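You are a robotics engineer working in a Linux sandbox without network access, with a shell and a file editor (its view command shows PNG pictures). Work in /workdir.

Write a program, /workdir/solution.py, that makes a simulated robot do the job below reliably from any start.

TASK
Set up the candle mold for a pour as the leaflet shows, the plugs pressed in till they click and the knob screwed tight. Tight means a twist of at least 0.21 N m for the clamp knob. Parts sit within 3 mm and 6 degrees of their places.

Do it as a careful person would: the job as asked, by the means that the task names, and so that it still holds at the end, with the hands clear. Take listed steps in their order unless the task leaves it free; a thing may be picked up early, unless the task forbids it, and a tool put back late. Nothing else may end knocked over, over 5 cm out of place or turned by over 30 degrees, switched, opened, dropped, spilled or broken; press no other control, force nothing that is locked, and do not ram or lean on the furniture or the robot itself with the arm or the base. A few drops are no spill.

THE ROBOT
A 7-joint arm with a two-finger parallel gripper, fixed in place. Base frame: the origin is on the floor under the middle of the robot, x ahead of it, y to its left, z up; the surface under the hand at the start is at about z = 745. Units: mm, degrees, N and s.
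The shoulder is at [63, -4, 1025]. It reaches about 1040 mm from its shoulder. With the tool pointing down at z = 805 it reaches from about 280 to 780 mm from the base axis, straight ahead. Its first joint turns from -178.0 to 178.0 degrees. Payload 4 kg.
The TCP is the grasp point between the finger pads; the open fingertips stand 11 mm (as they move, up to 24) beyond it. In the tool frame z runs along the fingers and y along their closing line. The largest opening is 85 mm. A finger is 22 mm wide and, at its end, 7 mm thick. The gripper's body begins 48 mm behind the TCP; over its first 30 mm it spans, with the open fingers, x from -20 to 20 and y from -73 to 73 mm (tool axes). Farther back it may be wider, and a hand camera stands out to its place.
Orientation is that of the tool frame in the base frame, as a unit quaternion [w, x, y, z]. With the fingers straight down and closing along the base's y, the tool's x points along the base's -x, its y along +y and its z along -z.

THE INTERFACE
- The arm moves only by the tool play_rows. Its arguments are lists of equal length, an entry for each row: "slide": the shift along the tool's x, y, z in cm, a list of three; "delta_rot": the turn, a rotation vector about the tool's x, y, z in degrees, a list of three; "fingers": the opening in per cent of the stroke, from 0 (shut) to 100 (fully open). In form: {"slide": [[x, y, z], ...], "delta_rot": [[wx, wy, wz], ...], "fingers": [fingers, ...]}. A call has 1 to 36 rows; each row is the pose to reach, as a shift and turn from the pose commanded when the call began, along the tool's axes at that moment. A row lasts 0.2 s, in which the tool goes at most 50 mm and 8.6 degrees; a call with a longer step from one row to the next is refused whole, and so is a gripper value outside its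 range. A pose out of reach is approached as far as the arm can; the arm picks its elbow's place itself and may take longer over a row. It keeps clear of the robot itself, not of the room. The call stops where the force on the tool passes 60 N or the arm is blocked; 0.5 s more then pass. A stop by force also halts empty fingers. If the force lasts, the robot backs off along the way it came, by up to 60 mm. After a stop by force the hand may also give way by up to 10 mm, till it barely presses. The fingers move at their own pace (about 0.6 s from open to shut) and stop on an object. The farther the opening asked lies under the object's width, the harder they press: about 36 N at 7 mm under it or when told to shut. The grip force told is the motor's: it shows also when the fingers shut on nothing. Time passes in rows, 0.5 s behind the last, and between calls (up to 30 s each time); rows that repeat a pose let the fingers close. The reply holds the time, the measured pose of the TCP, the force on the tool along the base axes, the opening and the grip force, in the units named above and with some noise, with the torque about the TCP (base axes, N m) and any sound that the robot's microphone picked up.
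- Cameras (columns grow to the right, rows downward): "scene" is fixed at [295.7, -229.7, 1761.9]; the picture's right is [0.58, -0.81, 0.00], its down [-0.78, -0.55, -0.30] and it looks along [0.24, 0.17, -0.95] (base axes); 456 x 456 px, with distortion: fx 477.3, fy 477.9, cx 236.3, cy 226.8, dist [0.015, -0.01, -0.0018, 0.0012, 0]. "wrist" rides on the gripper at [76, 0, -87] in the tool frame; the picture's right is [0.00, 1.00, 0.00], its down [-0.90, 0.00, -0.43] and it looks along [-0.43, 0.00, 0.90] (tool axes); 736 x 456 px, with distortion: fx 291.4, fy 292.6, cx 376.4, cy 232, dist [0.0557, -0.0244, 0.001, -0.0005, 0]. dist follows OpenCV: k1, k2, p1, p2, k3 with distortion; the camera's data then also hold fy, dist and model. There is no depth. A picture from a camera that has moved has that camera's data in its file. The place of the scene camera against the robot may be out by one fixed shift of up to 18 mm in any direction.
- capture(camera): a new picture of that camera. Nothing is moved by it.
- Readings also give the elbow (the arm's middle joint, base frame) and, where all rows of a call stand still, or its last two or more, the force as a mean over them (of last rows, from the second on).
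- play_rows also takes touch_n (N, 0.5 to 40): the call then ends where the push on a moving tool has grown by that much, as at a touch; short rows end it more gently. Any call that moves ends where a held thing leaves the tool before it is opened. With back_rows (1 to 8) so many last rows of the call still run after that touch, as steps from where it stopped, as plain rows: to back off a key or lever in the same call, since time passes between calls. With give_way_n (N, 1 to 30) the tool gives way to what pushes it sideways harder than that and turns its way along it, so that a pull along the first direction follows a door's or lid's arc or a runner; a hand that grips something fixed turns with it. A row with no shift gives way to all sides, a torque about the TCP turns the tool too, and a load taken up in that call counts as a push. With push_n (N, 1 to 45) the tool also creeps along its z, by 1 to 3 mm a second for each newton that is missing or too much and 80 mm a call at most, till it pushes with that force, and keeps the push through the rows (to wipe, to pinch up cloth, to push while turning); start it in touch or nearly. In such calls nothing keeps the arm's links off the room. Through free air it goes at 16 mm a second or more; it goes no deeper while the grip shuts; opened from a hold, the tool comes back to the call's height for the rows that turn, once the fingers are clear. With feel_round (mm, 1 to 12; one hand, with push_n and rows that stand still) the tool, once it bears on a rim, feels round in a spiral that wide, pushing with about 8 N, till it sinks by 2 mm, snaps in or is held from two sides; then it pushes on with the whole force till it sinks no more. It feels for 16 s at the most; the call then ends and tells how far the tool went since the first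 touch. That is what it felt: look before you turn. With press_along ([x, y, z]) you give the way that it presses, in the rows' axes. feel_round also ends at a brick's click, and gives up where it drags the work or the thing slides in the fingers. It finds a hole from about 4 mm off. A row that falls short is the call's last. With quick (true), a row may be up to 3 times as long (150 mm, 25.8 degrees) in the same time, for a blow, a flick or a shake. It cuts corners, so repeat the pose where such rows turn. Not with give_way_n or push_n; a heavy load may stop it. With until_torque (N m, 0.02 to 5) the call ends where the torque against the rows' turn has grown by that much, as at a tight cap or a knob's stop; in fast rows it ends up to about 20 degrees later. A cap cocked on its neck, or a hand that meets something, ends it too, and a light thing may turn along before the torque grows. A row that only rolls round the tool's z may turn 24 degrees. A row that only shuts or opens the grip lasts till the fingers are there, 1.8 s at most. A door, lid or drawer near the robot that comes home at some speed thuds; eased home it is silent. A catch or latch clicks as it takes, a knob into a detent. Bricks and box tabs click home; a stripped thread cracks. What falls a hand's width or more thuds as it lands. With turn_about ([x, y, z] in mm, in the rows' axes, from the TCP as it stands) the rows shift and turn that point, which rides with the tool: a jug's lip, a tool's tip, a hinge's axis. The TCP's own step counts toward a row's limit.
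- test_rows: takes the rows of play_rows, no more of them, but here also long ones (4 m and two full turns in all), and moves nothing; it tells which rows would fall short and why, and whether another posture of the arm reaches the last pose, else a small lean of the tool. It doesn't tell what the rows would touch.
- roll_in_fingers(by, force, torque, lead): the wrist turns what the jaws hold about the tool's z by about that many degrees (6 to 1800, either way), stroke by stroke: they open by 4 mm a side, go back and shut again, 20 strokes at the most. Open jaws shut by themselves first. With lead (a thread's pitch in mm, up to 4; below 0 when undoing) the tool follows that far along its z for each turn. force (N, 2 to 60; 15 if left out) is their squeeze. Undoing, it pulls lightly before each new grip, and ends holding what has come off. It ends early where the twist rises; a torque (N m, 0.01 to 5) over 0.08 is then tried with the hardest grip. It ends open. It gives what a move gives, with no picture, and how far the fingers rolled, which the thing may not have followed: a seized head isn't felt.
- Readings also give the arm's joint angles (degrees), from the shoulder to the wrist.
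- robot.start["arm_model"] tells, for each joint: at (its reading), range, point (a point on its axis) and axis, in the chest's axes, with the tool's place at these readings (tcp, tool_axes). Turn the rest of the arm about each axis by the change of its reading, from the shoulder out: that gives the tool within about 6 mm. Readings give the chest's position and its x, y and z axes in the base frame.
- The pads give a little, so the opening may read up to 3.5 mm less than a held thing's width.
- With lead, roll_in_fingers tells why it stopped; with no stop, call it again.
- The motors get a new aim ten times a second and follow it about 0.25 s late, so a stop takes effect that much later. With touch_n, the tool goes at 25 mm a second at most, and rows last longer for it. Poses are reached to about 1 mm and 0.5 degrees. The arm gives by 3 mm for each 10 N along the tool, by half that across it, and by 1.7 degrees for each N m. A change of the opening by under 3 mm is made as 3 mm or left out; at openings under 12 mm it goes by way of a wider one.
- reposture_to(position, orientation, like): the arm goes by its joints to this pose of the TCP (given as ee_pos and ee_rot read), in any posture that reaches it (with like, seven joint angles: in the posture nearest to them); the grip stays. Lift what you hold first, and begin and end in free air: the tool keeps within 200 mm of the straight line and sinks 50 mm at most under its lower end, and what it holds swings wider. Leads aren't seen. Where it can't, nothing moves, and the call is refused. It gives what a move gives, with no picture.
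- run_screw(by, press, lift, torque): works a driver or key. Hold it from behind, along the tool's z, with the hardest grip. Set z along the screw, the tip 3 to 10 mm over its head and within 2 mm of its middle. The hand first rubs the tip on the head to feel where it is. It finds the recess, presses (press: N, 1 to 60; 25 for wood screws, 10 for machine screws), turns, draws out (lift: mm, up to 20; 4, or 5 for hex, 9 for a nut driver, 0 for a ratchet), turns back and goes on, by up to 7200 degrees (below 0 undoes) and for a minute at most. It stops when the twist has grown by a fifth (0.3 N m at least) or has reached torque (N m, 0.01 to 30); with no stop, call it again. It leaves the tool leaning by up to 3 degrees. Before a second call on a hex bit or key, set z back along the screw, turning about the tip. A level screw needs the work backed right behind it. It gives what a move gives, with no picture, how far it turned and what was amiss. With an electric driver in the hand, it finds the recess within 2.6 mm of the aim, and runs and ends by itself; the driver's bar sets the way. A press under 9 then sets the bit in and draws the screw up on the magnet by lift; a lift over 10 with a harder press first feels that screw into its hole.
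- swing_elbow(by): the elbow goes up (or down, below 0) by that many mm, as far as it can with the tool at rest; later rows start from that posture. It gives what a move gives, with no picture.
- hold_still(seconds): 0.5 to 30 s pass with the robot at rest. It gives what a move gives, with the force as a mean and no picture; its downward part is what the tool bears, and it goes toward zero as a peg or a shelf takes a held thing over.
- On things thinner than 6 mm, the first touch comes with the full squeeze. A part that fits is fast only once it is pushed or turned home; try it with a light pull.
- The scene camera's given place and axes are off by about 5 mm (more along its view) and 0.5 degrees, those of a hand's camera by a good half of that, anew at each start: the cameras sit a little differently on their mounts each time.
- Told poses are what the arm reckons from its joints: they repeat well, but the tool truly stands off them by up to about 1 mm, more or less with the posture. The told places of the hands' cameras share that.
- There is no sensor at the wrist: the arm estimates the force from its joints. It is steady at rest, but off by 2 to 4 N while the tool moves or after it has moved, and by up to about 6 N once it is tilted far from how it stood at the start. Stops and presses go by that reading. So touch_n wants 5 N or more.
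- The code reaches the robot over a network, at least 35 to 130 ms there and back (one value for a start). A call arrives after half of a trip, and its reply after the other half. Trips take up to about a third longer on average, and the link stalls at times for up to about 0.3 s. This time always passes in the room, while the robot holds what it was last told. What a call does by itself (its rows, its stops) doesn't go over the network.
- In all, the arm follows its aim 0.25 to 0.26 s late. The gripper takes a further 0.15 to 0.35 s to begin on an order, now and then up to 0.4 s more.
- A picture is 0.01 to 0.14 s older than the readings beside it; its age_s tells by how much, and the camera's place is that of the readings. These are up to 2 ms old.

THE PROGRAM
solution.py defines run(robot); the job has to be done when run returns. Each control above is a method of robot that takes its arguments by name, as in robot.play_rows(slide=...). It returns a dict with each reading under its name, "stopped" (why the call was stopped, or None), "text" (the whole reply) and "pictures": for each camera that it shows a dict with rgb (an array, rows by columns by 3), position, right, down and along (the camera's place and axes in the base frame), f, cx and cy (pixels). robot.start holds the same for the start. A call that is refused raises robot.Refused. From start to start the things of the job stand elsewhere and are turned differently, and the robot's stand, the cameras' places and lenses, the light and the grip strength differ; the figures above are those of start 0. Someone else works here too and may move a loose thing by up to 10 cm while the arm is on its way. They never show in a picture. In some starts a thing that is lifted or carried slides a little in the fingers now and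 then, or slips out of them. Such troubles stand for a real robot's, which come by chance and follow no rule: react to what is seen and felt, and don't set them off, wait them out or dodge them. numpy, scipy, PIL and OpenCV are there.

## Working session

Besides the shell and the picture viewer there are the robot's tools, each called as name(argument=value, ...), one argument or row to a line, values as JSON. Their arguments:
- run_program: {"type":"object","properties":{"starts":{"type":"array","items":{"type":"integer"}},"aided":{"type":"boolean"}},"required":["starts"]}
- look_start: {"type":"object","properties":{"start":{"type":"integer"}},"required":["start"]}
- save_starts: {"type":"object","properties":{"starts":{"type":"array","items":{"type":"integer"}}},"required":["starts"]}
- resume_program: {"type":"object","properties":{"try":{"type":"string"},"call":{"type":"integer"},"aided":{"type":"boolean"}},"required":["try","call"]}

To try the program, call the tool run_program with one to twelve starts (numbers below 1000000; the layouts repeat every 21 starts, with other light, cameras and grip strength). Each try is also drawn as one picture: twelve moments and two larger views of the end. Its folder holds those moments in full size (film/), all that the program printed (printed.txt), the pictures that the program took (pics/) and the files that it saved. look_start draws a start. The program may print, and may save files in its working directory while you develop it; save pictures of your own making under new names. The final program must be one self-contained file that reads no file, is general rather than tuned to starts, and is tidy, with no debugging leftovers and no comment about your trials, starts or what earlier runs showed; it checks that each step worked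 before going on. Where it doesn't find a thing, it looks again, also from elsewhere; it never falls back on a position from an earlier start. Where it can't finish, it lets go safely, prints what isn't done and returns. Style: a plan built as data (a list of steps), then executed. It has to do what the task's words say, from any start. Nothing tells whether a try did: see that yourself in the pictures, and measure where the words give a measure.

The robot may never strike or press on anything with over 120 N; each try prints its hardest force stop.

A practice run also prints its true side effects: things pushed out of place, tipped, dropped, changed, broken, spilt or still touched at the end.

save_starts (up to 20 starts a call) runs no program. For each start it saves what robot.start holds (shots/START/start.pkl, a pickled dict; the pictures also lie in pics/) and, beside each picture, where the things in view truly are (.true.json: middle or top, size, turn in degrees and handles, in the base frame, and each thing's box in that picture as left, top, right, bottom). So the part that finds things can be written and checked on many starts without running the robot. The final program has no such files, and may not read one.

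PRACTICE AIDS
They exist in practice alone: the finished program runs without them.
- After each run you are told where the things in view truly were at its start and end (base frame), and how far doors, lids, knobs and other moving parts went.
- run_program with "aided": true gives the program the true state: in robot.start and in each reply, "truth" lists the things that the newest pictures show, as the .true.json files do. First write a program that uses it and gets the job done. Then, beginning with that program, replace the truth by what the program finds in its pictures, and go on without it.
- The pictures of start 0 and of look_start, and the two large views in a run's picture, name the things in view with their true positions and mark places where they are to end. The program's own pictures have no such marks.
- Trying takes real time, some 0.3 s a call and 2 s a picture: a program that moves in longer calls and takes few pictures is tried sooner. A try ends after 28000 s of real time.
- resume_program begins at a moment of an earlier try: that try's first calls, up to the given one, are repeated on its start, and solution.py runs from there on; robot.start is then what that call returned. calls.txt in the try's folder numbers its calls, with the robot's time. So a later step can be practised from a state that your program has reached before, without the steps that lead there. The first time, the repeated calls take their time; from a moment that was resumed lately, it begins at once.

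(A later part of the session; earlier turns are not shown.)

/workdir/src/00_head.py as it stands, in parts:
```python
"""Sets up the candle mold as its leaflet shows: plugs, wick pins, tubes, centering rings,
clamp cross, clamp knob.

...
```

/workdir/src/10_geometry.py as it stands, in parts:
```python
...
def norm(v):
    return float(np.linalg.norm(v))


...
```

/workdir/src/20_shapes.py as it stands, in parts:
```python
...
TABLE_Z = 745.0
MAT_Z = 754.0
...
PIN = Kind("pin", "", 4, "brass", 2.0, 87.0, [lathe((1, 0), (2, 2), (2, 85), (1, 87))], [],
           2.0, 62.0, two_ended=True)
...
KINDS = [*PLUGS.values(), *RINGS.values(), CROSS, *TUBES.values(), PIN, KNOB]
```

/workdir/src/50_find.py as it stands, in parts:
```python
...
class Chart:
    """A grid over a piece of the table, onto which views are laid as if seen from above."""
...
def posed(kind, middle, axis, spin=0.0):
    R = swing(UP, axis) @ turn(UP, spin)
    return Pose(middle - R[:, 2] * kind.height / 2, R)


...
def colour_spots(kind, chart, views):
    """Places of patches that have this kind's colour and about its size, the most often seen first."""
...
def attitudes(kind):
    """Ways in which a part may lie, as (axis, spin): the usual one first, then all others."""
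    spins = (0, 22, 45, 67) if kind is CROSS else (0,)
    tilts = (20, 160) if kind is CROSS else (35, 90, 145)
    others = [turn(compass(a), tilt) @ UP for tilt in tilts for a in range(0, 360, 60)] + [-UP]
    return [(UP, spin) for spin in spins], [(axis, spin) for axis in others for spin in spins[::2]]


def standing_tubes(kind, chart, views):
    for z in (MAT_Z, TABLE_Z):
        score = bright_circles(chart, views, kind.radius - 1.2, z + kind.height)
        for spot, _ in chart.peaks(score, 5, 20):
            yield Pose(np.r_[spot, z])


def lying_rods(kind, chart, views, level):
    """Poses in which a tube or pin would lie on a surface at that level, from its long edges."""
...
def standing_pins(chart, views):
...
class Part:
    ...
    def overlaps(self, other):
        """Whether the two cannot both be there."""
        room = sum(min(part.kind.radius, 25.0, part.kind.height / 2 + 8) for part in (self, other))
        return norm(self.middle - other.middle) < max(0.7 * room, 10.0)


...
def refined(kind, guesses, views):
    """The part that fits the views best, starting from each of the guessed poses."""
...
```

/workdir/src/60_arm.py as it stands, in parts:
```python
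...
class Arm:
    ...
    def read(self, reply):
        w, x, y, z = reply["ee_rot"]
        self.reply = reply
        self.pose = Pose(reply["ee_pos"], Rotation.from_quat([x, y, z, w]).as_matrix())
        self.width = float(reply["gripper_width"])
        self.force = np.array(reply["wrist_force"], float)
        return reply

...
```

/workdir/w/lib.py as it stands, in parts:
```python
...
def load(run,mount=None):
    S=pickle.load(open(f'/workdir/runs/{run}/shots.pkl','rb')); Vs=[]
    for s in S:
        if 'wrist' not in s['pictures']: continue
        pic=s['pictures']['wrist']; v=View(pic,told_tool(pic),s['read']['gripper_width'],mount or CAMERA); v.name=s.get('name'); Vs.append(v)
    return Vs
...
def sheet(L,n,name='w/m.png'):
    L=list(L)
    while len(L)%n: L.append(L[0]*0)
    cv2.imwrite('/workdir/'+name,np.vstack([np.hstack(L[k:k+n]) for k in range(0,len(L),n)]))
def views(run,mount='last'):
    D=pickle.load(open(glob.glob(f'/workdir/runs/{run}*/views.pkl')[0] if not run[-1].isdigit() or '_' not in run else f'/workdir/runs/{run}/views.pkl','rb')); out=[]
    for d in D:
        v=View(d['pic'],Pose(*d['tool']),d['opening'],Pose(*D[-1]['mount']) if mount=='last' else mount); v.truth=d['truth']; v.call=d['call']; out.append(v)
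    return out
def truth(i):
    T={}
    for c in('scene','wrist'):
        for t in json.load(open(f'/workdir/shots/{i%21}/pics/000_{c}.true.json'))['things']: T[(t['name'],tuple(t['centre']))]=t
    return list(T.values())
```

```bash
cd /workdir && cat src/50_find.py src/60_arm.py
```

```text
# ---------------------------------------------------------------- finding things

class Chart:
    """A grid over a piece of the table, onto which views are laid as if seen from above."""

    def __init__(self, low, high, cell=2.0):
        self.cell = cell
        self.grid = np.stack(np.meshgrid(np.arange(low[0], high[0], cell),
                                         np.arange(low[1], high[1], cell), indexing="ij"), -1)

    def layer(self, view, name, z):
        """A map of the view as it would lie at height z, and where that is in sight."""
        pixels = view.project(np.dstack([self.grid, np.full(self.grid.shape[:2], z)]))
        return view.sample(name, pixels), view.sample("free", pixels)

    def stencil(self, points, half):
        """A kernel that takes the mean over these horizontal offsets."""
        n = int(half / self.cell) + 2
        kernel = np.zeros((2 * n + 1, 2 * n + 1), np.float32)
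        np.add.at(kernel, tuple(np.round(points[:, :2] / self.cell).astype(int).T + n), 1 / len(points))
        return cv2.GaussianBlur(kernel, (0, 0), 0.5)

    def peaks(self, score, count, apart):
        """The places of the highest local maxima, best first, and their indices in the grid."""
        top = ndimage.maximum_filter(score, size=2 * int(apart / self.cell) + 1)
        cells = np.argwhere((score == top) & (score > 0.02))
        cells = cells[np.argsort(-score[tuple(cells.T)])[:count]]
        return [(self.grid[tuple(cell)], tuple(cell)) for cell in cells]

    def contains(self, point):
        return bool(np.all(point[:2] >= self.grid[0, 0]) and np.all(point[:2] <= self.grid[-1, -1]))


def spread(image, kernel):
    return cv2.filter2D(image.astype(np.float32), -1, kernel, borderType=cv2.BORDER_CONSTANT)


def bright_circles(chart, views, radius, z):
    """For each place, how well the views show a bright circle round it at height z."""
    kernel = chart.stencil(circle(radius, 0, 360), radius)
    total, seen = 0.0, 0.3
    for view in views:
        light, free = chart.layer(view, "light", z)
        around = cv2.GaussianBlur(light, (0, 0), 4.0 / chart.cell)
        total = total + spread(np.clip((light - around) / (around + 25) / 0.15, -1, 1) * free, kernel)
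        seen = seen + spread(free, kernel)
    return total / seen


def socket_rims(base):
    return [base.to_world(circle(SOCKET_RADIUS[size], SOCKET_HEIGHT, 72, spot[:2])) for size, spot in SOCKETS]


def find_base(chart, views):
    """The mold base, from the pattern of its four sockets; None if no view shows it."""
    best, base = 0.15, None
    for view in views:
        rims = {size: cv2.dilate(np.maximum(bright_circles(chart, [view], radius, PLATE_Z + SOCKET_HEIGHT), 0),
                                 np.ones((3, 3), np.uint8)) for size, radius in SOCKET_RADIUS.items()}
        for yaw in np.arange(-90, 90, 3.0):
            steps = [np.round((turn(UP, yaw) @ spot)[:2] / chart.cell).astype(int) for _, spot in SOCKETS]
            score = np.prod([np.roll(rims[size], -step, (0, 1)) for (size, _), step in zip(SOCKETS, steps)], 0)
            if score.max() ** 0.25 > best:
                spot = chart.grid[np.unravel_index(score.argmax(), score.shape)]
                best, base = score.max() ** 0.25, Pose(np.r_[spot, PLATE_Z], turn(UP, yaw))
    return base


def calibrate(base, views):
    """Fits the camera's mount and the base's place to the socket rims in all views together.

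    Gives the mount, the base, and the median miss in pixels.
    """
    def unpack(x):
        return (CAMERA * Pose(x[:3], from_turn_vector(x[3:6])),
                Pose(base.p + x[6:9], turn(UP, x[9]) @ base.R))

    def misses(x):
        mount, place = unpack(x)
        points = np.vstack(socket_rims(place))
        return np.concatenate([np.sum((view.project(points[used], view.tool * mount) - pixels) * normals, 1)
                               for view, used, pixels, normals in seen])

    x = np.zeros(10)
    stiffness = vec(0.5, 0.5, 0.5, 4, 4, 4, 0, 0, 10, 0)
    for reach in (12, 9, 6, 3, 2):
        mount, place = unpack(x)
        rims, seen = socket_rims(place), []
        for view in views:
            view.remount(mount)
            pixels = view.project(np.vstack(rims))
            normals = np.vstack([circle_normals(rim, Pose(np.zeros(3)), view) for rim in rims])
            offsets, weights = find_edges(view, pixels, normals, "ridge", reach)
            used = (weights > 0.9) & (view.sample("free", pixels) > 0.99)
            seen.append((view, used, (pixels + normals * offsets[:, None])[used], normals[used]))
        scale = reach / 4
        x = least_squares(lambda x: np.r_[scale * np.arcsinh(misses(x) / scale), stiffness * x], x).x
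    mount, place = unpack(x)
    for view in views:
        view.remount(mount)
    return mount, place, float(np.median(abs(misses(x))))


def posed(kind, middle, axis, spin=0.0):
    R = swing(UP, axis) @ turn(UP, spin)
    return Pose(middle - R[:, 2] * kind.height / 2, R)


def lowest(kind, pose):
    return float(pose.to_world(np.vstack(kind.solids))[:, 2].min())


def blobs(view, colour):
    """The patches of a colour in a view, as (middle pixel, area in pixels)."""
    mask = ((view.map(colour) > 0.5) & (view.map("free") > 0)).astype(np.uint8)
    contours, _ = cv2.findContours(cv2.morphologyEx(mask, cv2.MORPH_CLOSE, np.ones((3, 3), np.uint8)),
                                   cv2.RETR_EXTERNAL, cv2.CHAIN_APPROX_NONE)
    moments = [cv2.moments(contour) for contour in contours]
    return [(vec(m["m10"], m["m01"]) / m["m00"], m["m00"]) for m in moments if m["m00"] > 60]


def colour_spots(kind, chart, views):
    """Places of patches that have this kind's colour and about its size, the most often seen first."""
    area = 2800.0 if kind is CROSS else np.pi * kind.radius ** 2
    spots = []
    for view in views:
        for pixel, size in blobs(view, kind.colour):
            spot = view.at_height(pixel, MAT_Z + 7)
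            if chart.contains(spot) and 0.4 < size / view.scale(spot) ** 2 / area < 2.2:
                spots.append(spot)
    groups = []
    while spots:
        points = np.array(spots)
        near = np.linalg.norm(points[:, None] - points[None], axis=2) < 16
        group = near[near.sum(1).argmax()]
        groups.append(np.median(points[group], 0))
        spots = list(points[~group])
    return groups


def attitudes(kind):
    """Ways in which a part may lie, as (axis, spin): the usual one first, then all others."""
    spins = (0, 22, 45, 67) if kind is CROSS else (0,)
    tilts = (20, 160) if kind is CROSS else (35, 90, 145)
    others = [turn(compass(a), tilt) @ UP for tilt in tilts for a in range(0, 360, 60)] + [-UP]
    return [(UP, spin) for spin in spins], [(axis, spin) for axis in others for spin in spins[::2]]


def standing_tubes(kind, chart, views):
    for z in (MAT_Z, TABLE_Z):
        score = bright_circles(chart, views, kind.radius - 1.2, z + kind.height)
        for spot, _ in chart.peaks(score, 5, 20):
            yield Pose(np.r_[spot, z])


def lying_rods(kind, chart, views, level):
    """Poses in which a tube or pin would lie on a surface at that level, from its long edges."""
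    z, half = level + kind.radius, kind.height / 2
    layers = []
    for view in views:
        image, free = chart.layer(view, "light" if kind.colour == "metal" else kind.colour, z)
        if kind.colour == "metal":
            image, free = np.log(image + 25), cv2.erode(free, np.ones((3, 3), np.uint8))
        layers.append((image, np.gradient(image), free, 1 - chart.layer(view, "green", z)[0]))
    best, directions = np.zeros(chart.grid.shape[:2]), np.zeros(chart.grid.shape[:2])
    for direction in range(0, 180, 6):
        along, across = compass(direction), compass(direction + 90)

        def strip(aside, low=-half, high=half):
            return chart.stencil(np.linspace(low, high, 90)[:, None] * along + aside * across, 1.8 * half)

        def mean(images):
            return sum(image * layer[2] for image, layer in zip(images, layers)) / (sum(l[2] for l in layers) + 0.3)

        if kind.colour == "metal":
            edges = mean([ramp(abs(gx * across[0] + gy * across[1]) - abs(gx * along[0] + gy * along[1]), 0.005, 0.06)
                          for _, (gx, gy), _, _ in layers])
            sides = [spread(edges, strip(s) - 0.25 * (strip(s, half + 5, half + 20) + strip(s, -half - 20, -half - 5)))
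                     for s in (-kind.radius, kind.radius)]
            score = np.sqrt(np.prod(np.maximum(sides, 0), 0)) * spread(mean([l[3] for l in layers]), strip(0))
        else:
            score = spread(mean([l[0] for l in layers]), strip(0) - (strip(-7) + strip(7)) / 2)
        directions[score > best] = direction
        best = np.maximum(best, score)
    for spot, cell in chart.peaks(best, 5, 20):
        yield posed(kind, np.r_[spot, z], compass(directions[cell]))


def standing_pins(chart, views):
    total, seen = 0.0, 3.0
    for view in views:
        for z in np.arange(MAT_Z + 20, MAT_Z + PIN.height, 6):
            brass, free = chart.layer(view, "brass", z)
            total, seen = total + brass * free, seen + free
    score = cv2.GaussianBlur(total / seen, (0, 0), 0.7)
    for spot, _ in chart.peaks(score, 8, 14):
        yield Pose(np.r_[spot, MAT_Z])


@dataclass(eq=False)
class Part:
    kind: Kind
    pose: Pose
    score: float = 1.0

    @property
    def middle(self):
        return self.kind.middle(self.pose)

    def overlaps(self, other):
        """Whether the two cannot both be there."""
        room = sum(min(part.kind.radius, 25.0, part.kind.height / 2 + 8) for part in (self, other))
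        return norm(self.middle - other.middle) < max(0.7 * room, 10.0)


def nearest_views(point, views, count=4):
    usable = [view for view in views if view.sees(point)]
    return sorted(usable, key=lambda view: norm(view.pose.p - point))[:count]


def refined(kind, guesses, views):
    """The part that fits the views best, starting from each of the guessed poses."""
    parts = [Part(kind, guesses[0], 0.0)]
    views = nearest_views(parts[0].middle, views)
    if len(views) < 2:
        return parts[0]
    for guess in guesses:
        pose = fit(kind, guess, views, np.eye(6)[:3], (8,))
        pose = fit(kind, pose, views, np.eye(6 if kind is CROSS else 6), (8, 5, 4, 3, 2, 1.5))
        if kind.two_ended and pose.axis[2] < 0:
            pose = posed(kind, kind.middle(pose), -pose.axis)
        if lowest(kind, pose) > TABLE_Z - 4:
            parts.append(Part(kind, pose, agreement(kind, pose, views)))
    return max(parts, key=lambda part: part.score)


# ---------------------------------------------------------------- the arm

FULL_OPENING = 85.0
ROWS_PER_CALL = 36


def tool_axes(heading, pointing=-UP):
    """Axes of the tool with its camera on the side of heading and its fingers along pointing."""
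    return swing(-UP, pointing) @ turn(UP, heading) @ np.diag([1.0, -1.0, -1.0])


def leaning(towards, lean):
    """The direction that points down, but by lean degrees towards a compass angle."""
    return compass(towards) * np.sin(np.radians(lean)) - UP * np.cos(np.radians(lean))


class Arm:
    """Moves the tool to poses in the base frame and keeps the newest readings."""

    def __init__(self, robot):
        self.robot = robot
        model = robot.start["arm_model"]
        joints = np.array(model["point"], float) + robot.start["chest position"]
        self.shoulder = np.r_[joints[0, :2], joints[1, 2]]
        self.upper_arm, self.forearm = norm(joints[3] - joints[1]), norm(joints[5] - joints[3])
        self.hand = norm(np.subtract(model["tcp"], model["point"][5]))
        self.mount = CAMERA
        self.camera_offsets = []
        self.opening = FULL_OPENING
        self.read(robot.start)
        self.aim = self.pose

    def read(self, reply):
        w, x, y, z = reply["ee_rot"]
        self.reply = reply
        self.pose = Pose(reply["ee_pos"], Rotation.from_quat([x, y, z, w]).as_matrix())
        self.width = float(reply["gripper_width"])
        self.force = np.array(reply["wrist_force"], float)
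        return reply

    # -- reach

    def wrist_frame(self, position, pointing):
        """With the elbow up: the first six joint angles, and the tool's x for a last joint at zero."""
        to_wrist = position - self.hand * pointing - self.shoulder
        far, a, b = norm(to_wrist), self.upper_arm, self.forearm
        bend = np.degrees(np.arccos(np.clip((far ** 2 - a * a - b * b) / (2 * a * b), -1, 1)))
        lift = np.degrees(np.arccos(np.clip((far ** 2 + a * a - b * b) / (2 * a * far), -1, 1)))
        azimuth, slope = bearing(to_wrist), angle_between(to_wrist, UP) - lift
        forearm = leaning(azimuth, 180 - slope - bend)
        side = compass(azimuth + 90)
        twist = np.degrees(np.arctan2(pointing @ side, pointing @ np.cross(side, forearm)))
        angles = [-azimuth, slope, 0.0, bend, twist, angle_between(forearm, pointing)]
        return angles, unit(forearm - (forearm @ pointing) * pointing)

    def posture(self, pose):
        angles, x = self.wrist_frame(pose.p, pose.axis)
        return angles + [float(np.degrees(np.arctan2(pose.R[:, 1] @ x, pose.R[:, 0] @ x)))]

    def reaches(self, pose):
        _, _, _, elbow, twist, wrist, roll = self.posture(pose)
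        return 19 < elbow < 138 and abs(twist) < 125 and 14 < wrist < 110 and abs(roll) < 152

    def azimuth(self, point):
        return bearing(point - self.shoulder)

    # -- paths

    def line(self, start, goal, step):
        """Poses on the straight way, at most step mm apart."""
        spin = turn_vector(start.R.T @ goal.R)
        count = int(max(np.ceil(norm(goal.p - start.p) / step), np.ceil(norm(spin) / min(step / 4 + 1, 8)), 1))
        return [Pose(start.p + (goal.p - start.p) * s, start.R @ from_turn_vector(spin * s))
                for s in np.arange(1, count + 1) / count]

    def sweep(self, start, goal, step):
        """Like line, but eased, and rolling the way that keeps the last joint within its range."""
        rolls = self.posture(start)[6], self.posture(goal)[6]
        tipping = turn_vector(swing(start.axis, goal.axis))
        fine = []
        for s in np.linspace(0, 1, 41):
            position, z = start.p + (goal.p - start.p) * s, from_turn_vector(tipping * s) @ start.axis
            x = turn(z, -(rolls[0] + (rolls[1] - rolls[0]) * s)) @ self.wrist_frame(position, z)[1]
            fine.append(Pose(position, np.c_[x, np.cross(z, x), z]))
        effort = np.cumsum([0] + [max(norm(b.p - a.p) / step, norm(turn_vector(a.R.T @ b.R)) / 7.5, 1e-6)
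                                  for a, b in zip(fine, fine[1:])])
        count = int(np.ceil(effort[-1])) + 1
        pace = np.cumsum([0.5] + [1.0] * (count - 2) + [0.5]) if count > 1 else np.ones(1)
        poses = []
        for place in np.interp(pace / pace[-1] * effort[-1], effort, np.arange(41)):
            a, b = fine[min(int(place), 39)], fine[min(int(place), 39) + 1]
            s = place - min(int(place), 39)
            poses.append(Pose(a.p + (b.p - a.p) * s, a.R @ from_turn_vector(turn_vector(a.R.T @ b.R) * s)))
        return poses

    # -- moves

    def play(self, poses, **options):
        """Runs through the poses. Gives why the arm stopped early, or None."""
        for first in range(0, len(poses), ROWS_PER_CALL):
            rows = [self.aim.inverse() * pose for pose in poses[first:first + ROWS_PER_CALL]]
            reply = self.read(self.robot.play_rows(
                slide=[(row.p / 10).tolist() for row in rows],
                delta_rot=[turn_vector(row.R).tolist() for row in rows],
                fingers=[100 * self.opening / FULL_OPENING] * len(rows), **options))
            self.aim = self.aim * rows[-1]
            off = self.aim.inverse() * self.pose
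            if reply["stopped"] or norm(off.p) > 2.5:
                self.aim = Pose(self.pose.p, self.aim.R)
            if norm(turn_vector(off.R)) > 1.5:
                self.aim = Pose(self.aim.p, self.pose.R)
            if reply["stopped"]:
                return reply["stopped"]
        return None

    def move(self, goal, step=25.0, **options):
        return self.play(self.line(self.aim, goal, step), **options)

    def settle(self, goal):
        """Takes out what the arm misses of a pose in free air. Gives the pose to command for it."""
        for _ in range(3):
            shift, rotation = goal.p - self.pose.p, goal.R @ self.pose.R.T
            if norm(shift[:2]) < 0.35 and abs(shift[2]) < 1.0 and norm(turn_vector(rotation)) < 0.4:
                break
            corrected = Pose(self.aim.p + shift, rotation @ self.aim.R)
            if self.play(self.line(self.aim, corrected, 12.0) + [corrected]):
                break
        return self.aim

    def grip(self, opening):
        self.opening = float(np.clip(opening, 0, FULL_OPENING))
        return self.play([self.aim] * 4)

    def reposture(self, goal):
        x, y, z, w = Rotation.from_matrix(goal.R).as_quat()
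        self.read(self.robot.reposture_to(position=goal.p.tolist(), orientation=[w, x, y, z],
                                          like=[float(angle) for angle in self.posture(goal)]))
        self.aim = self.pose

    def look(self):
        picture = self.robot.capture(camera="wrist")["pictures"]["wrist"]
        axes = Rotation.from_matrix(np.c_[picture["right"], picture["down"], picture["along"]]).as_matrix()
        tool = Pose(picture["position"], axes) * CAMERA.inverse()
        self.camera_offsets.append(self.pose.p - tool.p)
        return View(picture, tool.shifted(np.median(self.camera_offsets, 0)), self.width, self.mount)
```

```bash
cd /workdir && cat w/b.sh w/dev.py w/e1.py w/lib.py; ls runs shots/0 shots/0/*
```

```text
#!/bin/bash
cd /workdir; cat src/*.py "$@" w/dev.py > solution.py


# ================= development recorder (not part of the final program)
import pickle as _pk, time as _tm, traceback as _tb, builtins as _bi
_LOG = open('log.txt', 'w'); _VIEWS = []
def log(*a): _bi.print(*a, file=_LOG, flush=True)
np.set_printoptions(suppress=True, precision=2, linewidth=200)
class _Rec:
    def __init__(s, r): s._r = r; s.start = r.start; s.Refused = r.Refused; s.n = 0
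    def __getattr__(s, name):
        f = getattr(s._r, name)
        def g(**kw):
            r = f(**kw); s.n += 1
            opt = {k: v for k, v in kw.items() if k not in ('slide', 'delta_rot', 'fingers', 'position', 'orientation', 'like', 'camera')}
            if 'ee_pos' in r:
                std = ('time', 'ee_', 'wrist_force', 'moment', 'grip', 'joint', 'elbow', 'chest')
                extra = [l[:230] for l in r['text'].split('\n') if not l.startswith(std)]
                log(f"  #{s.n} {name} {len(kw.get('slide', []))} {opt or ''} t={r['time']} p={r['ee_pos']} F={r['wrist_force']} M={r['moment']} w={r['gripper_width']} g={r['grip_force']} J={[round(j) for j in r['joint angles']]}", ' | '.join(extra))
            else: log(f"  #{s.n} {name} view {len(_VIEWS)}" if name == 'capture' else f"  #{s.n} {name} {r['text'][:200]}")
            if name == 'capture': s.pic = r
            return r
        return g
_look = Arm.look
def _rec_look(self):
    v = _look(self); pic = self.robot.pic
    _VIEWS.append(dict(pic=pic['pictures']['wrist'], tool=(v.tool.p, v.tool.R), opening=v.opening, mount=(self.mount.p, self.mount.R), truth=pic.get('truth'), call=self.robot.n)); return v
Arm.look = _rec_look
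_run = run
def run(robot):
    t0 = _tm.process_time()
    try: _run(_Rec(robot))
    except Exception: log(_tb.format_exc()); raise
    finally:
        log('cpu', round(_tm.process_time() - t0)); _pk.dump(_VIEWS, open('views.pkl', 'wb'))
def run(robot):
    arm=Arm(robot)
    d=vec(-np.sin(np.radians(12)),0,np.cos(np.radians(12)))
    V=[]
    for x,y in ((510,-200),(510,100),(510,400),(750,400),(750,100),(750,-200)):
        T=vec(x,y,750); az=arm.azimuth(T)
        for lean in range(12,60,2):
            R=tool_axes(az,leaning(az,lean)); g=Pose(T-380*R@d-R@CAMERA.p,R)
            if arm.reaches(g): break
        if not V: arm.reposture(g)
        else: arm.play(arm.sweep(arm.aim,g,40)+[g])
        V.append(arm.look()); log(np.round(arm.posture(g)))
    base=find_base(Chart((280,-520),(900,780)),V); log(base.p,base.yaw)
    az=arm.azimuth(base.p); C=[]
    for h,lean in ((-140,0),(-85,22),(-30,-12),(30,22),(85,-12),(140,15)):
        R=tool_axes(az+h,leaning(az+h,lean)); g=Pose(base.p-R[:,2]*175,R)
        arm.play(arm.sweep(arm.aim,g,40)+[g]); C.append(arm.look()); log(np.round(arm.posture(g)),arm.reaches(g))
    arm.mount,base,e=calibrate(base,C); m=CAMERA.inverse()*arm.mount
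    log(m.p,turn_vector(m.R),base.p,base.yaw,e,np.median(arm.camera_offsets,0))
    arm.look()
import glob, pickle, json, sys, time
for _f in sorted(glob.glob('/workdir/src/*.py')): exec(compile(open(_f).read(),_f,'exec'))
np.set_printoptions(suppress=True,precision=2,linewidth=200)
def told_tool(pic):
    return Pose(pic['position'],Rotation.from_matrix(np.c_[pic['right'],pic['down'],pic['along']]).as_matrix())*CAMERA.inverse()
def load(run,mount=None):
    S=pickle.load(open(f'/workdir/runs/{run}/shots.pkl','rb')); Vs=[]
    for s in S:
        if 'wrist' not in s['pictures']: continue
        pic=s['pictures']['wrist']; v=View(pic,told_tool(pic),s['read']['gripper_width'],mount or CAMERA); v.name=s.get('name'); Vs.append(v)
    return Vs
def draw(view,items,centre=None,half=70,zoom=3,gain=1.3):
    c=np.round(view.project(items[0][0].middle(items[0][1]) if centre is None else centre)).astype(int)
    M=np.array([[zoom,0,-(c[0]-half)*zoom],[0,zoom,-(c[1]-half)*zoom]],float)
    im=cv2.warpAffine(np.clip(view.rgb[:,:,::-1]*gain,0,255).astype(np.uint8),M,(int(2*half*zoom),)*2,flags=cv2.INTER_CUBIC)
    for kind,pose in items:
        f=match_edges(kind,pose,view,2.0)
        if not f: continue
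        for p,o,w in zip(view.project(f[0]),f[2],f[3]):
            q=M@np.r_[p,1]; cv2.circle(im,(int(round(q[0])),int(round(q[1]))),1,(0,255,0) if w*np.exp(-.5*(o/.8)**2)>.5 else (255,0,255),-1)
    return im
def sheet(L,n,name='w/m.png'):
    L=list(L)
    while len(L)%n: L.append(L[0]*0)
    cv2.imwrite('/workdir/'+name,np.vstack([np.hstack(L[k:k+n]) for k in range(0,len(L),n)]))
def views(run,mount='last'):
    D=pickle.load(open(glob.glob(f'/workdir/runs/{run}*/views.pkl')[0] if not run[-1].isdigit() or '_' not in run else f'/workdir/runs/{run}/views.pkl','rb')); out=[]
    for d in D:
        v=View(d['pic'],Pose(*d['tool']),d['opening'],Pose(*D[-1]['mount']) if mount=='last' else mount); v.truth=d['truth']; v.call=d['call']; out.append(v)
    return out
def truth(i):
    T={}
    for c in('scene','wrist'):
        for t in json.load(open(f'/workdir/shots/{i%21}/pics/000_{c}.true.json'))['things']: T[(t['name'],tuple(t['centre']))]=t
    return list(T.values())
shots/0/start.pkl

runs:
002_start0
003_start0
004_start0
005_start10
005_start2
006_start0
007_start10
007_start12
007_start16
007_start18
007_start2
007_start6

shots/0:
pics
start.pkl

shots/0/pics:
000_scene.json
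000_scene.png
000_scene.true.json
000_wrist.json
000_wrist.png
000_wrist.true.json
```

View /workdir/start0/pics/000_scene.png

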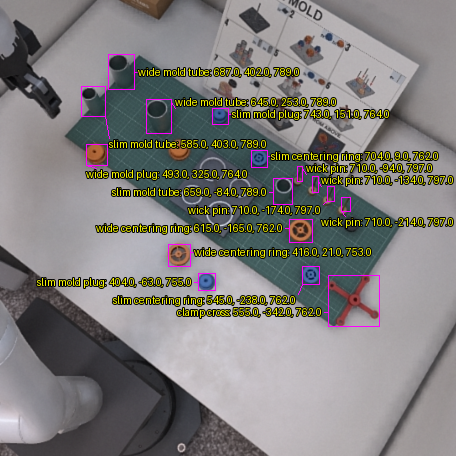

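View /workdir/start0/pics/000_wrist.png

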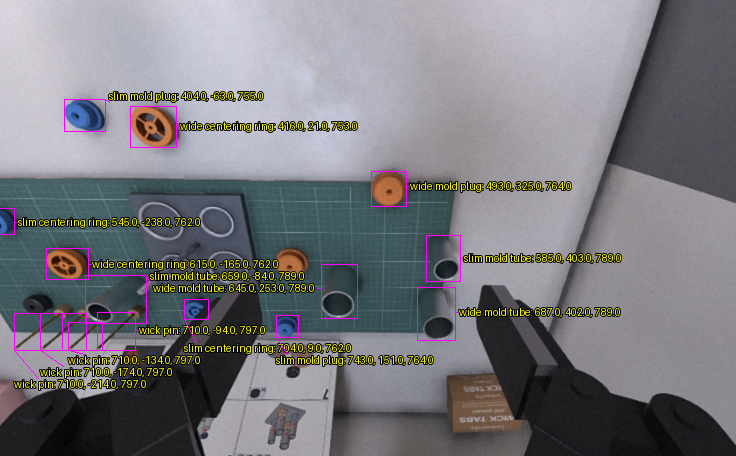

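```bash
cd /workdir && cat runs/007_start2/log.txt | cut -c1-260; ls runs/007_start2 runs/007_start2/pics | head -50; python3 -c "
import json;print(json.load(open('shots/2/pics/000_scene.true.json'))['things'][:3])"
```

```text
  #1 reposture_to 0  t=7.3 p=[458.2, -176.7, 1029.2] F=[2.2, -0.4, 1.4] M=[0.01, 0.71, 0.0] w=85.2 g=0.1 J=[-2, 11, 26, 100, -6, 58, 6] 
  #2 capture view 0
[24. 10.  0. 99. -0. 58.  0.]
  #3 play_rows 9  t=9.9 p=[455.1, 87.4, 1030.4] F=[3.4, -1.6, 0.8] M=[0.39, 0.47, -0.03] w=85.2 g=0.0 J=[19, 6, 8, 104, -1, 58, 2] 
  #4 capture view 1
[-13.   6.   0. 104.   0.  57.  -0.]
  #5 play_rows 9  t=12.4 p=[467.9, 362.9, 1030.2] F=[2.1, -0.8, 1.6] M=[0.23, 0.44, -0.11] w=85.2 g=0.1 J=[38, 25, -6, 79, 3, 64, -2] 
  #6 capture view 2
[-42.  25.   0.  79.  -0.  64.   0.]
  #7 play_rows 8  t=14.9 p=[692.6, 366.2, 1028.9] F=[0.8, -1.8, 0.0] M=[0.55, -0.02, -0.01] w=85.2 g=0.1 J=[30, 56, -1, 22, 1, 88, 0] 
  #8 capture view 3
[-30.  56.   0.  21.  -0.  89.  -0.]
  #9 play_rows 9  t=17.5 p=[693.7, 90.6, 1030.8] F=[0.4, -1.7, 0.2] M=[0.18, 0.54, -0.11] w=85.2 g=0.0 J=[9, 38, 2, 56, -2, 74, 1] 
  #10 capture view 4
[-8. 39.  0. 55.  0. 74. -0.]
  #11 play_rows 9  t=20.1 p=[695.7, -184.7, 1030.0] F=[2.9, -0.8, 1.4] M=[0.0, 0.91, -0.13] w=85.2 g=0.0 J=[-13, 42, 8, 49, -6, 77, 3] 
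  #12 capture view 5
[16. 42.  0. 48.  0. 77.  0.]
[626. 190. 766.] 45.00000000000001
  #13 play_rows 17  t=25.4 p=[626.5, 190.1, 942.6] F=[1.5, -1.8, 0.7] M=[0.31, 0.08, -0.14] w=85.2 g=0.1 J=[32, 46, 31, 61, -22, 78, -126] 
  #14 capture view 6
[ -19.   44.    0.   60.    0.   76. -140.] True
  #15 play_rows 10  t=28.1 p=[599.8, 249.8, 930.0] F=[3.7, -2.2, -0.5] M=[0.38, 0.66, -0.1] w=85.2 g=0.2 J=[48, 48, 27, 61, 2, 76, -96] 
  #16 capture view 7
[ -36.   47.    0.   60.  -22.   78. -108.] True
  #17 play_rows 11  t=31.1 p=[662.1, 181.8, 939.5] F=[0.7, -1.9, -1.3] M=[0.2, 0.45, -0.08] w=85.2 g=0.2 J=[15, 62, 4, 25, -9, 104, -25] 
  #18 capture view 8
[-14.  62.   0.  24.   5. 104. -27.] True
  #19 play_rows 12  t=34.3 p=[582.7, 141.4, 927.2] F=[3.2, -1.8, 1.1] M=[0.32, 0.5, 0.11] w=85.2 g=0.0 J=[-6, 29, -19, 98, -8, 37, 45] 
  #20 capture view 9
[-7. 27.  0. 98. 23. 40. 57.] True
  #21 play_rows 11  t=37.2 p=[617.7, 225.9, 936.3] F=[3.4, -2.2, 0.1] M=[0.39, 0.67, -0.13] w=85.2 g=0.1 J=[22, 48, -15, 56, 23, 82, 67] 
  #22 capture view 10
[-28.  47.   0.  56. -12.  80.  73.] True
  #23 play_rows 11  t=40.3 p=[668.5, 174.1, 934.1] F=[3.2, -2.5, 0.0] M=[0.26, 0.49, -0.02] w=85.2 g=0.1 J=[8, 68, -30, 16, 19, 110, 140] 
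  #24 capture view 11
[-12.  67.   0.  16.   9. 110. 145.] False
[-0.9  -2.05 -6.08] [0.06 0.14 0.15] [630.83 190.7  766.17] 45.21810245056593 0.21893009854852655 [-0.55  0.33  0.38]
  #25 capture view 12
cpu 2
runs/007_start2:
calls.txt
film
film.png
log.txt
pics
printed.txt
solution.py
views.pkl

runs/007_start2/pics:
000_scene.json
000_scene.png
000_wrist.json
000_wrist.png
003_wrist.json
003_wrist.png
005_wrist.json
005_wrist.png
008_wrist.json
008_wrist.png
010_wrist.json
010_wrist.png
013_wrist.json
013_wrist.png
015_wrist.json
015_wrist.png
018_wrist.json
018_wrist.png
020_wrist.json
020_wrist.png
023_wrist.json
023_wrist.png
025_wrist.json
025_wrist.png
028_wrist.json
028_wrist.png
030_wrist.json
030_wrist.png
031_wrist.json
031_wrist.png
[{'name': 'wick pin', 'centre': [760.0, 56.0, 797.0], 'size': [4.0, 4.0, 87.0], 'yaw': -90.0, 'tilt': 2, 'foot_top_z': [754.0, 841.0], 'box': [214, 182, 217, 200]}, {'name': 'wide mold tube', 'centre': [739.0, 407.0, 789.0], 'size': [47.0, 47.0, 70.0], 'yaw': -111.0, 'tilt': 0, 'foot_top_z': [754.0, 824.0], 'box': [107, 251, 132, 282]}, {'name': 'wide centering ring', 'centre': [479.0, 129.0, 753.0], 'size': [49.0, 49.0, 16.0], 'yaw': 113.0, 'tilt': 0, 'foot_top_z': [745.0, 761.0], 'box': [258, 263, 277, 280]}]
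```

```bash
cd /workdir && sed -i 's/angles = \[-azimuth, slope, 0.0, bend, twist, angle_between(forearm, pointing)\]/angles = [azimuth, slope, 0.0, bend, -twist, angle_between(forearm, pointing)]/' src/60_arm.py && sed -i 's/np.eye(6 if kind is CROSS else 6)/np.eye(6)/' src/50_find.py && cat > /tmp/t.py <<'E'
exec(open('/workdir/w/lib.py').read())
V=views('007_start10')
sheet([cv2.resize(np.clip(v.rgb[:,:,::-1]*1.2,0,255).astype(np.uint8),None,fx=1,fy=1) for v in V[:6]],2)
for t in truth(10): print(t['name'],t['centre'],t['tilt'],t['yaw'])
E
python3 /tmp/t.py
```

```text
wick pin [710.0, 6.0, 797.0] 2 -90.0
wide mold tube [700.0, 345.0, 789.0] 0 -90.0
wide centering ring [411.0, 81.0, 753.0] 0 95.0
wick pin [710.0, -34.0, 797.0] 2 -90.0
slim mold tube [663.0, 265.0, 789.0] 0 12.0
slim centering ring [726.0, 194.0, 762.0] 0 91.0
wick pin [710.0, -74.0, 797.0] 2 -90.0
slim mold tube [396.0, 365.0, 780.0] 0 177.0
slim centering ring [486.0, -104.0, 762.0] 0 -54.0
wick pin [710.0, -114.0, 797.0] 2 -90.0
wide mold tube [811.0, 411.0, 768.0] 90 90.0
wide centering ring [654.0, -30.0, 762.0] 0 -57.0
clamp cross [561.0, -202.0, 762.0] 0 -17.0
wide mold plug [649.0, 457.0, 764.0] 0 -68.0
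slim mold plug [542.0, 441.0, 764.0] 0 153.0
slim mold plug [705.0, 97.0, 764.0] 0 -26.0
```

View /workdir/w/m.png

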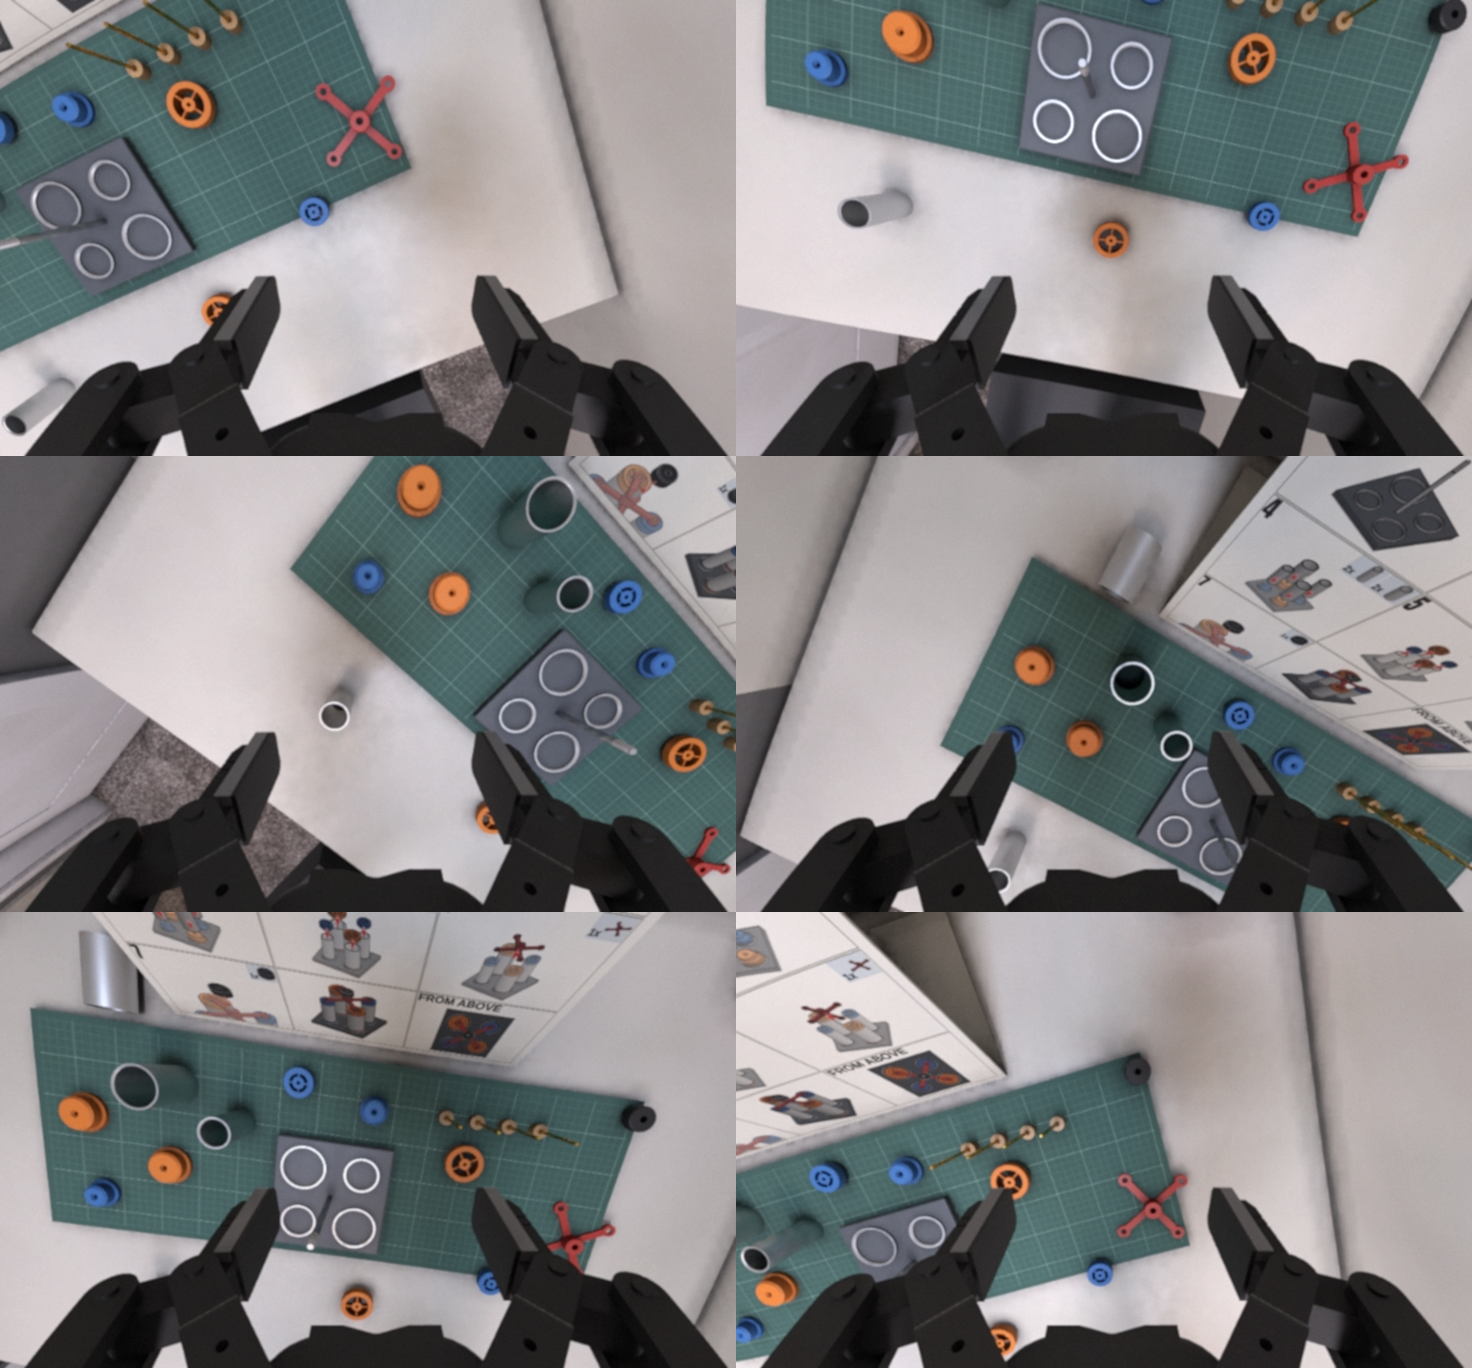

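```bash
cd /workdir && cat > src/55_survey.py <<'E'


def guesses_of(kind, chart, views):
    """Rough poses of things that may be of this kind: lists of them, one for each place.

    The poses in which such a part usually rests come first, then the unusual ones.
    """
    if kind.family == "tube":
        usual = [[pose] for pose in standing_tubes(kind, chart, views)]
    elif kind is PIN:
        usual = [[pose] for pose in standing_pins(chart, views)]
    else:
        spots = colour_spots(kind, chart, views)
        usual, unusual = ([[posed(kind, spot, axis, spin) for axis, spin in ways] for spot in spots]
                          for ways in attitudes(kind))
    yield usual
    if kind.two_ended:
        unusual = [[pose] for level in (MAT_Z, TABLE_Z) for pose in lying_rods(kind, chart, views, level)]
    yield unusual


def find_parts(kinds, chart, views):
    """The parts of these kinds that the views show on a chart, the best fitting first."""
    sources = {kind: guesses_of(kind, chart, views) for kind in kinds}
    candidates, found = [], []
    for attempt in range(2):
        sure = [part for part in found if part.score > part.kind.sure]
        for kind in kinds:
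            if attempt == 0 or sum(part.kind is kind for part in sure) < kind.count:
                candidates += [refined(kind, guesses, views) for guesses in next(sources[kind])
                               if not any(Part(kind, guesses[0]).overlaps(part) for part in sure)]
        found = []
        for part in sorted(candidates, key=lambda part: -part.score):
            if (part.score > part.kind.likely and not any(part.overlaps(other) for other in found)
                    and sum(other.kind is part.kind for other in found) < part.kind.count):
                found.append(part)
    return found, candidates
E
cat >> src/20_shapes.py <<'E'
for _k in KINDS: _k.sure, _k.likely = (0.5, 0.25) if _k is PIN else (0.7, 0.4)
E
cat > w/ev.py <<'E'
exec(open('/workdir/w/lib.py').read())
NAME={'mold plug':'plug','mold tube':'tube','centering ring':'ring','wick pin':'pin','clamp cross':'cross','clamp knob':'knob'}
def short(n):
    for a,b in NAME.items(): n=n.replace(a,b)
    return n
def report(found,cand,T,verbose=True):
    used=set(); out=[]
    for p in sorted(found,key=lambda p:p.kind.name):
        c=[(norm(p.middle-t['centre']),i) for i,t in enumerate(T) if short(t['name'])==p.kind.name]
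        d,i=min(c) if c else (999,-1)
        if d<15: used.add(i); out.append(f"{p.kind.name} {p.score:.2f} e={p.middle-T[i]['centre']} t{p.pose.tilt:.0f}/{T[i]['tilt']}" if verbose or d>2.5 or p.score<p.kind.sure else '')
        else: out.append(f"?? {p.kind.name} {p.score:.2f} {p.middle} t{p.pose.tilt:.0f}")
    for i,t in enumerate(T):
        if i not in used: out.append(f"MISSED {t['name']} {t['centre']} t{t['tilt']}")
    f=[p for p in cand if not any(norm(p.middle-q.middle)<6 and p.kind is q.kind for q in found)]
    out.append('false: '+', '.join(f"{p.kind.name} {p.score:.2f}{'o' if any(p.overlaps(q) for q in found) else ''}" for p in sorted(f,key=lambda p:-p.score)[:6]))
    print(len(found),'; '.join(o for o in out if o))
if __name__=='__main__':
  for run in sys.argv[1:]:
    V=views(run)[:12]; i=int(run.split('start')[1]); t0=time.time()
    found,cand=find_parts(KINDS,Chart((280,-520),(900,780)),V)
    print(run,round(time.time()-t0,1),end=' '); report(found,cand,truth(i),len(sys.argv)<3)
E
python3 w/ev.py 007_start10; python3 w/ev.py 007_start2 007_start12 007_start16 007_start18 007_start6
```

```text
007_start10 58.4 18 cross 0.81 e=[-0.69 -0.47  3.46] t1/0; ?? knob 0.72 [ 742.63 -230.37  764.85] t8; pin 0.60 e=[ 1.12 -2.54 -1.5 ] t3/2; pin 0.55 e=[ 0.98 -2.72 -2.19] t2/2; pin 0.51 e=[ 0.75 -1.81 -2.83] t4/2; pin 0.44 e=[-0.02 -1.11 -2.26] t1/2; slim plug 0.73 e=[ 1.38 -1.4  -0.22] t1/0; slim plug 0.72 e=[ 0.58 -0.1   2.83] t1/0; slim ring 0.81 e=[ 1.6  -0.33 -0.54] t2/0; slim ring 0.78 e=[-0.03 -0.9   2.33] t3/0; slim tube 0.66 e=[1.   0.59 0.05] t0/0; slim tube 0.56 e=[-0.86 -0.32  2.26] t0/0; ?? wide plug 0.71 [594.04 353.49 765.87] t3; wide plug 0.66 e=[0.48 0.39 2.55] t2/0; wide ring 0.88 e=[-1.71 -1.24  0.22] t3/0; wide ring 0.87 e=[ 0.39 -2.94 -0.52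] t2/0; wide tube 0.61 e=[ 0.52 -0.71  2.27] t90/90; wide tube 0.52 e=[ 0.42 -0.35  1.38] t1/0; false: slim plug 0.57o, wide plug 0.56o, slim plug 0.54o, wide plug 0.53o, slim ring 0.47o, slim tube 0.45o
007_start2 109.0 17 cross 0.80 e=[1.51 0.26 3.06] t0/0; ?? knob 0.69 [ 812.41 -120.82  768.49] t170; pin 0.62 e=[2.18 0.61 2.52] t2/2; pin 0.50 e=[1.67 2.37 1.84] t1/2; pin 0.48 e=[1.85 1.13 0.4 ] t2/2; slim plug 0.83 e=[2.28 1.73 0.07] t1/0; slim tube 0.70 e=[-0.04  0.99  1.  ] t89/90; slim tube 0.64 e=[ 2.86 -1.12  0.34] t0/0; ?? wide plug 0.78 [665.35 397.34 765.05] t3; wide ring 0.82 e=[ 3.35  0.27 -0.56] t1/0; wide tube 0.70 e=[1.03 3.05 0.53] t0/0; MISSED wide mold tube [717.0, 563.0, 789.0] t0; false: wide plug 0.70o, slim plug 0.59o, slim plug 0.53o, wide plug 0.49o, slim ring 0.48o, slim tube 0.48
007_start12 127.6 17 cross 0.68 e=[ 1.2  -1.14  5.32] t7/6; knob 0.63 e=[ 1.72 -3.14  6.32] t175/0; ?? pin 0.63 [712.01 -85.05 798.19] t2; pin 0.60 e=[ 2.5  -1.2  -2.62] t4/2; ?? pin 0.60 [ 712.32 -125.24  795.16] t1; pin 0.57 e=[ 2.6  -0.98  0.04] t1/2; slim plug 0.79 e=[ 2.59 -0.64 -0.13] t2/0; slim plug 0.69 e=[-0.42 -1.31  2.68] t5/0; slim ring 0.80 e=[ 1.61 -1.99 -0.13] t3/0; slim ring 0.79 e=[ 0.37 -2.39  1.  ] t4/0; slim tube 0.60 e=[2.23 0.68 0.7 ] t0/0; slim tube 0.58 e=[-0.14 -0.71  1.34] t1/0; wide ring 0.70 e=[ 2.03 -3.06  0.06] t1/0; wide tube 0.64 e=[0.01 1.35 0.41] t0/0; MISSED wide mold tube [776.0, 504.0, 768.0] t90; false: wide plug 0.76o, slim plug 0.51o, slim plug 0.50o, slim ring 0.50o, wide plug 0.46o, wide ring 0.43o
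007_start16 118.3 18 ?? knob 0.67 [ 739.68 -179.3   769.5 ] t142; pin 0.55 e=[ 1.8  -2.02 -2.3 ] t3/2; pin 0.45 e=[ 0.97 -0.77 -2.47] t2/2; slim plug 0.61 e=[1.56 1.22 1.88] t27/28; slim tube 0.65 e=[ 1.9   1.72 -0.14] t1/0; slim tube 0.55 e=[0.9  1.08 1.82] t0/0; ?? wide plug 0.77 [700.76 147.54 764.64] t2; wide ring 0.70 e=[ 0.98 -0.28  2.2 ] t2/0; wide tube 0.63 e=[0.72 0.08 2.92] t0/0; wide tube 0.59 e=[ 2.01  2.05 -0.22] t1/0; false: slim plug 0.58o, wide plug 0.53o, slim plug 0.49o, wide plug 0.46o, slim ring 0.45o, slim ring 0.43o
007_start18 33.9 17 cross 0.82 e=[-0.99 -0.85  3.36] t0/0; ?? knob 0.80 [ 753.12 -236.66  765.89] t5; pin 0.59 e=[-0.15 -1.89 -2.88] t2/2; slim ring 0.77 e=[-0.35 -1.18  2.66] t3/0; slim tube 0.66 e=[-1.7   0.26  0.16] t0/0; ?? wide plug 0.83 [601.38 332.83 763.45] t1; wide ring 0.90 e=[-1.54 -2.01  0.23] t2/0; wide ring 0.85 e=[ 0.19 -2.86 -0.24] t1/0; wide tube 0.55 e=[1.04 0.19 0.84] t1/0; MISSED wide mold tube [787.0, 438.0, 785.0] t14; false: slim plug 0.56o, wide plug 0.54o, slim plug 0.54o, wide plug 0.49o, slim ring 0.40o, wide ring 0.40o
007_start6 82.9 18 cross 0.75 e=[-1.01 -1.9   2.69] t7/7; ?? knob 0.67 [ 797.96 -168.26  769.51] t174; pin 0.61 e=[ 0.81 -3.16  1.37] t2/2; pin 0.53 e=[ 0.27 -3.33 -2.74] t1/2; pin 0.49 e=[ 1.06 -2.88 -1.34] t3/2; pin 0.43 e=[ 0.54 -4.36 -3.52] t1/2; slim plug 0.78 e=[ 2.87  0.05 -0.76] t1/0; slim plug 0.65 e=[ 1.6  -0.4   1.16] t5/0; slim ring 0.80 e=[ 1.94 -1.55 -0.49] t2/0; slim ring 0.61 e=[ 0.14 -1.6   3.76] t43/42; slim tube 0.60 e=[ 2.24 -3.13 -1.18] t1/0; slim tube 0.57 e=[0.21 0.05 1.42] t1/0; ?? wide plug 0.68 [661.78 299.23 762.85] t2; wide ring 0.83 e=[-1.13 -2.83 -0.9 ] t2/0; wide ring 0.71 e=[ 0.74 -2.06  2.33] t2/0; wide tube 0.55 e=[ 1.88 -1.48  0.81] t1/0; wide tube 0.50 e=[ 2.58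 -0.1  -0.47] t1/0; false: wide plug 0.50o, slim plug 0.50o, wide plug 0.47o, slim ring 0.46o, slim ring 0.43o, slim plug 0.37o
```

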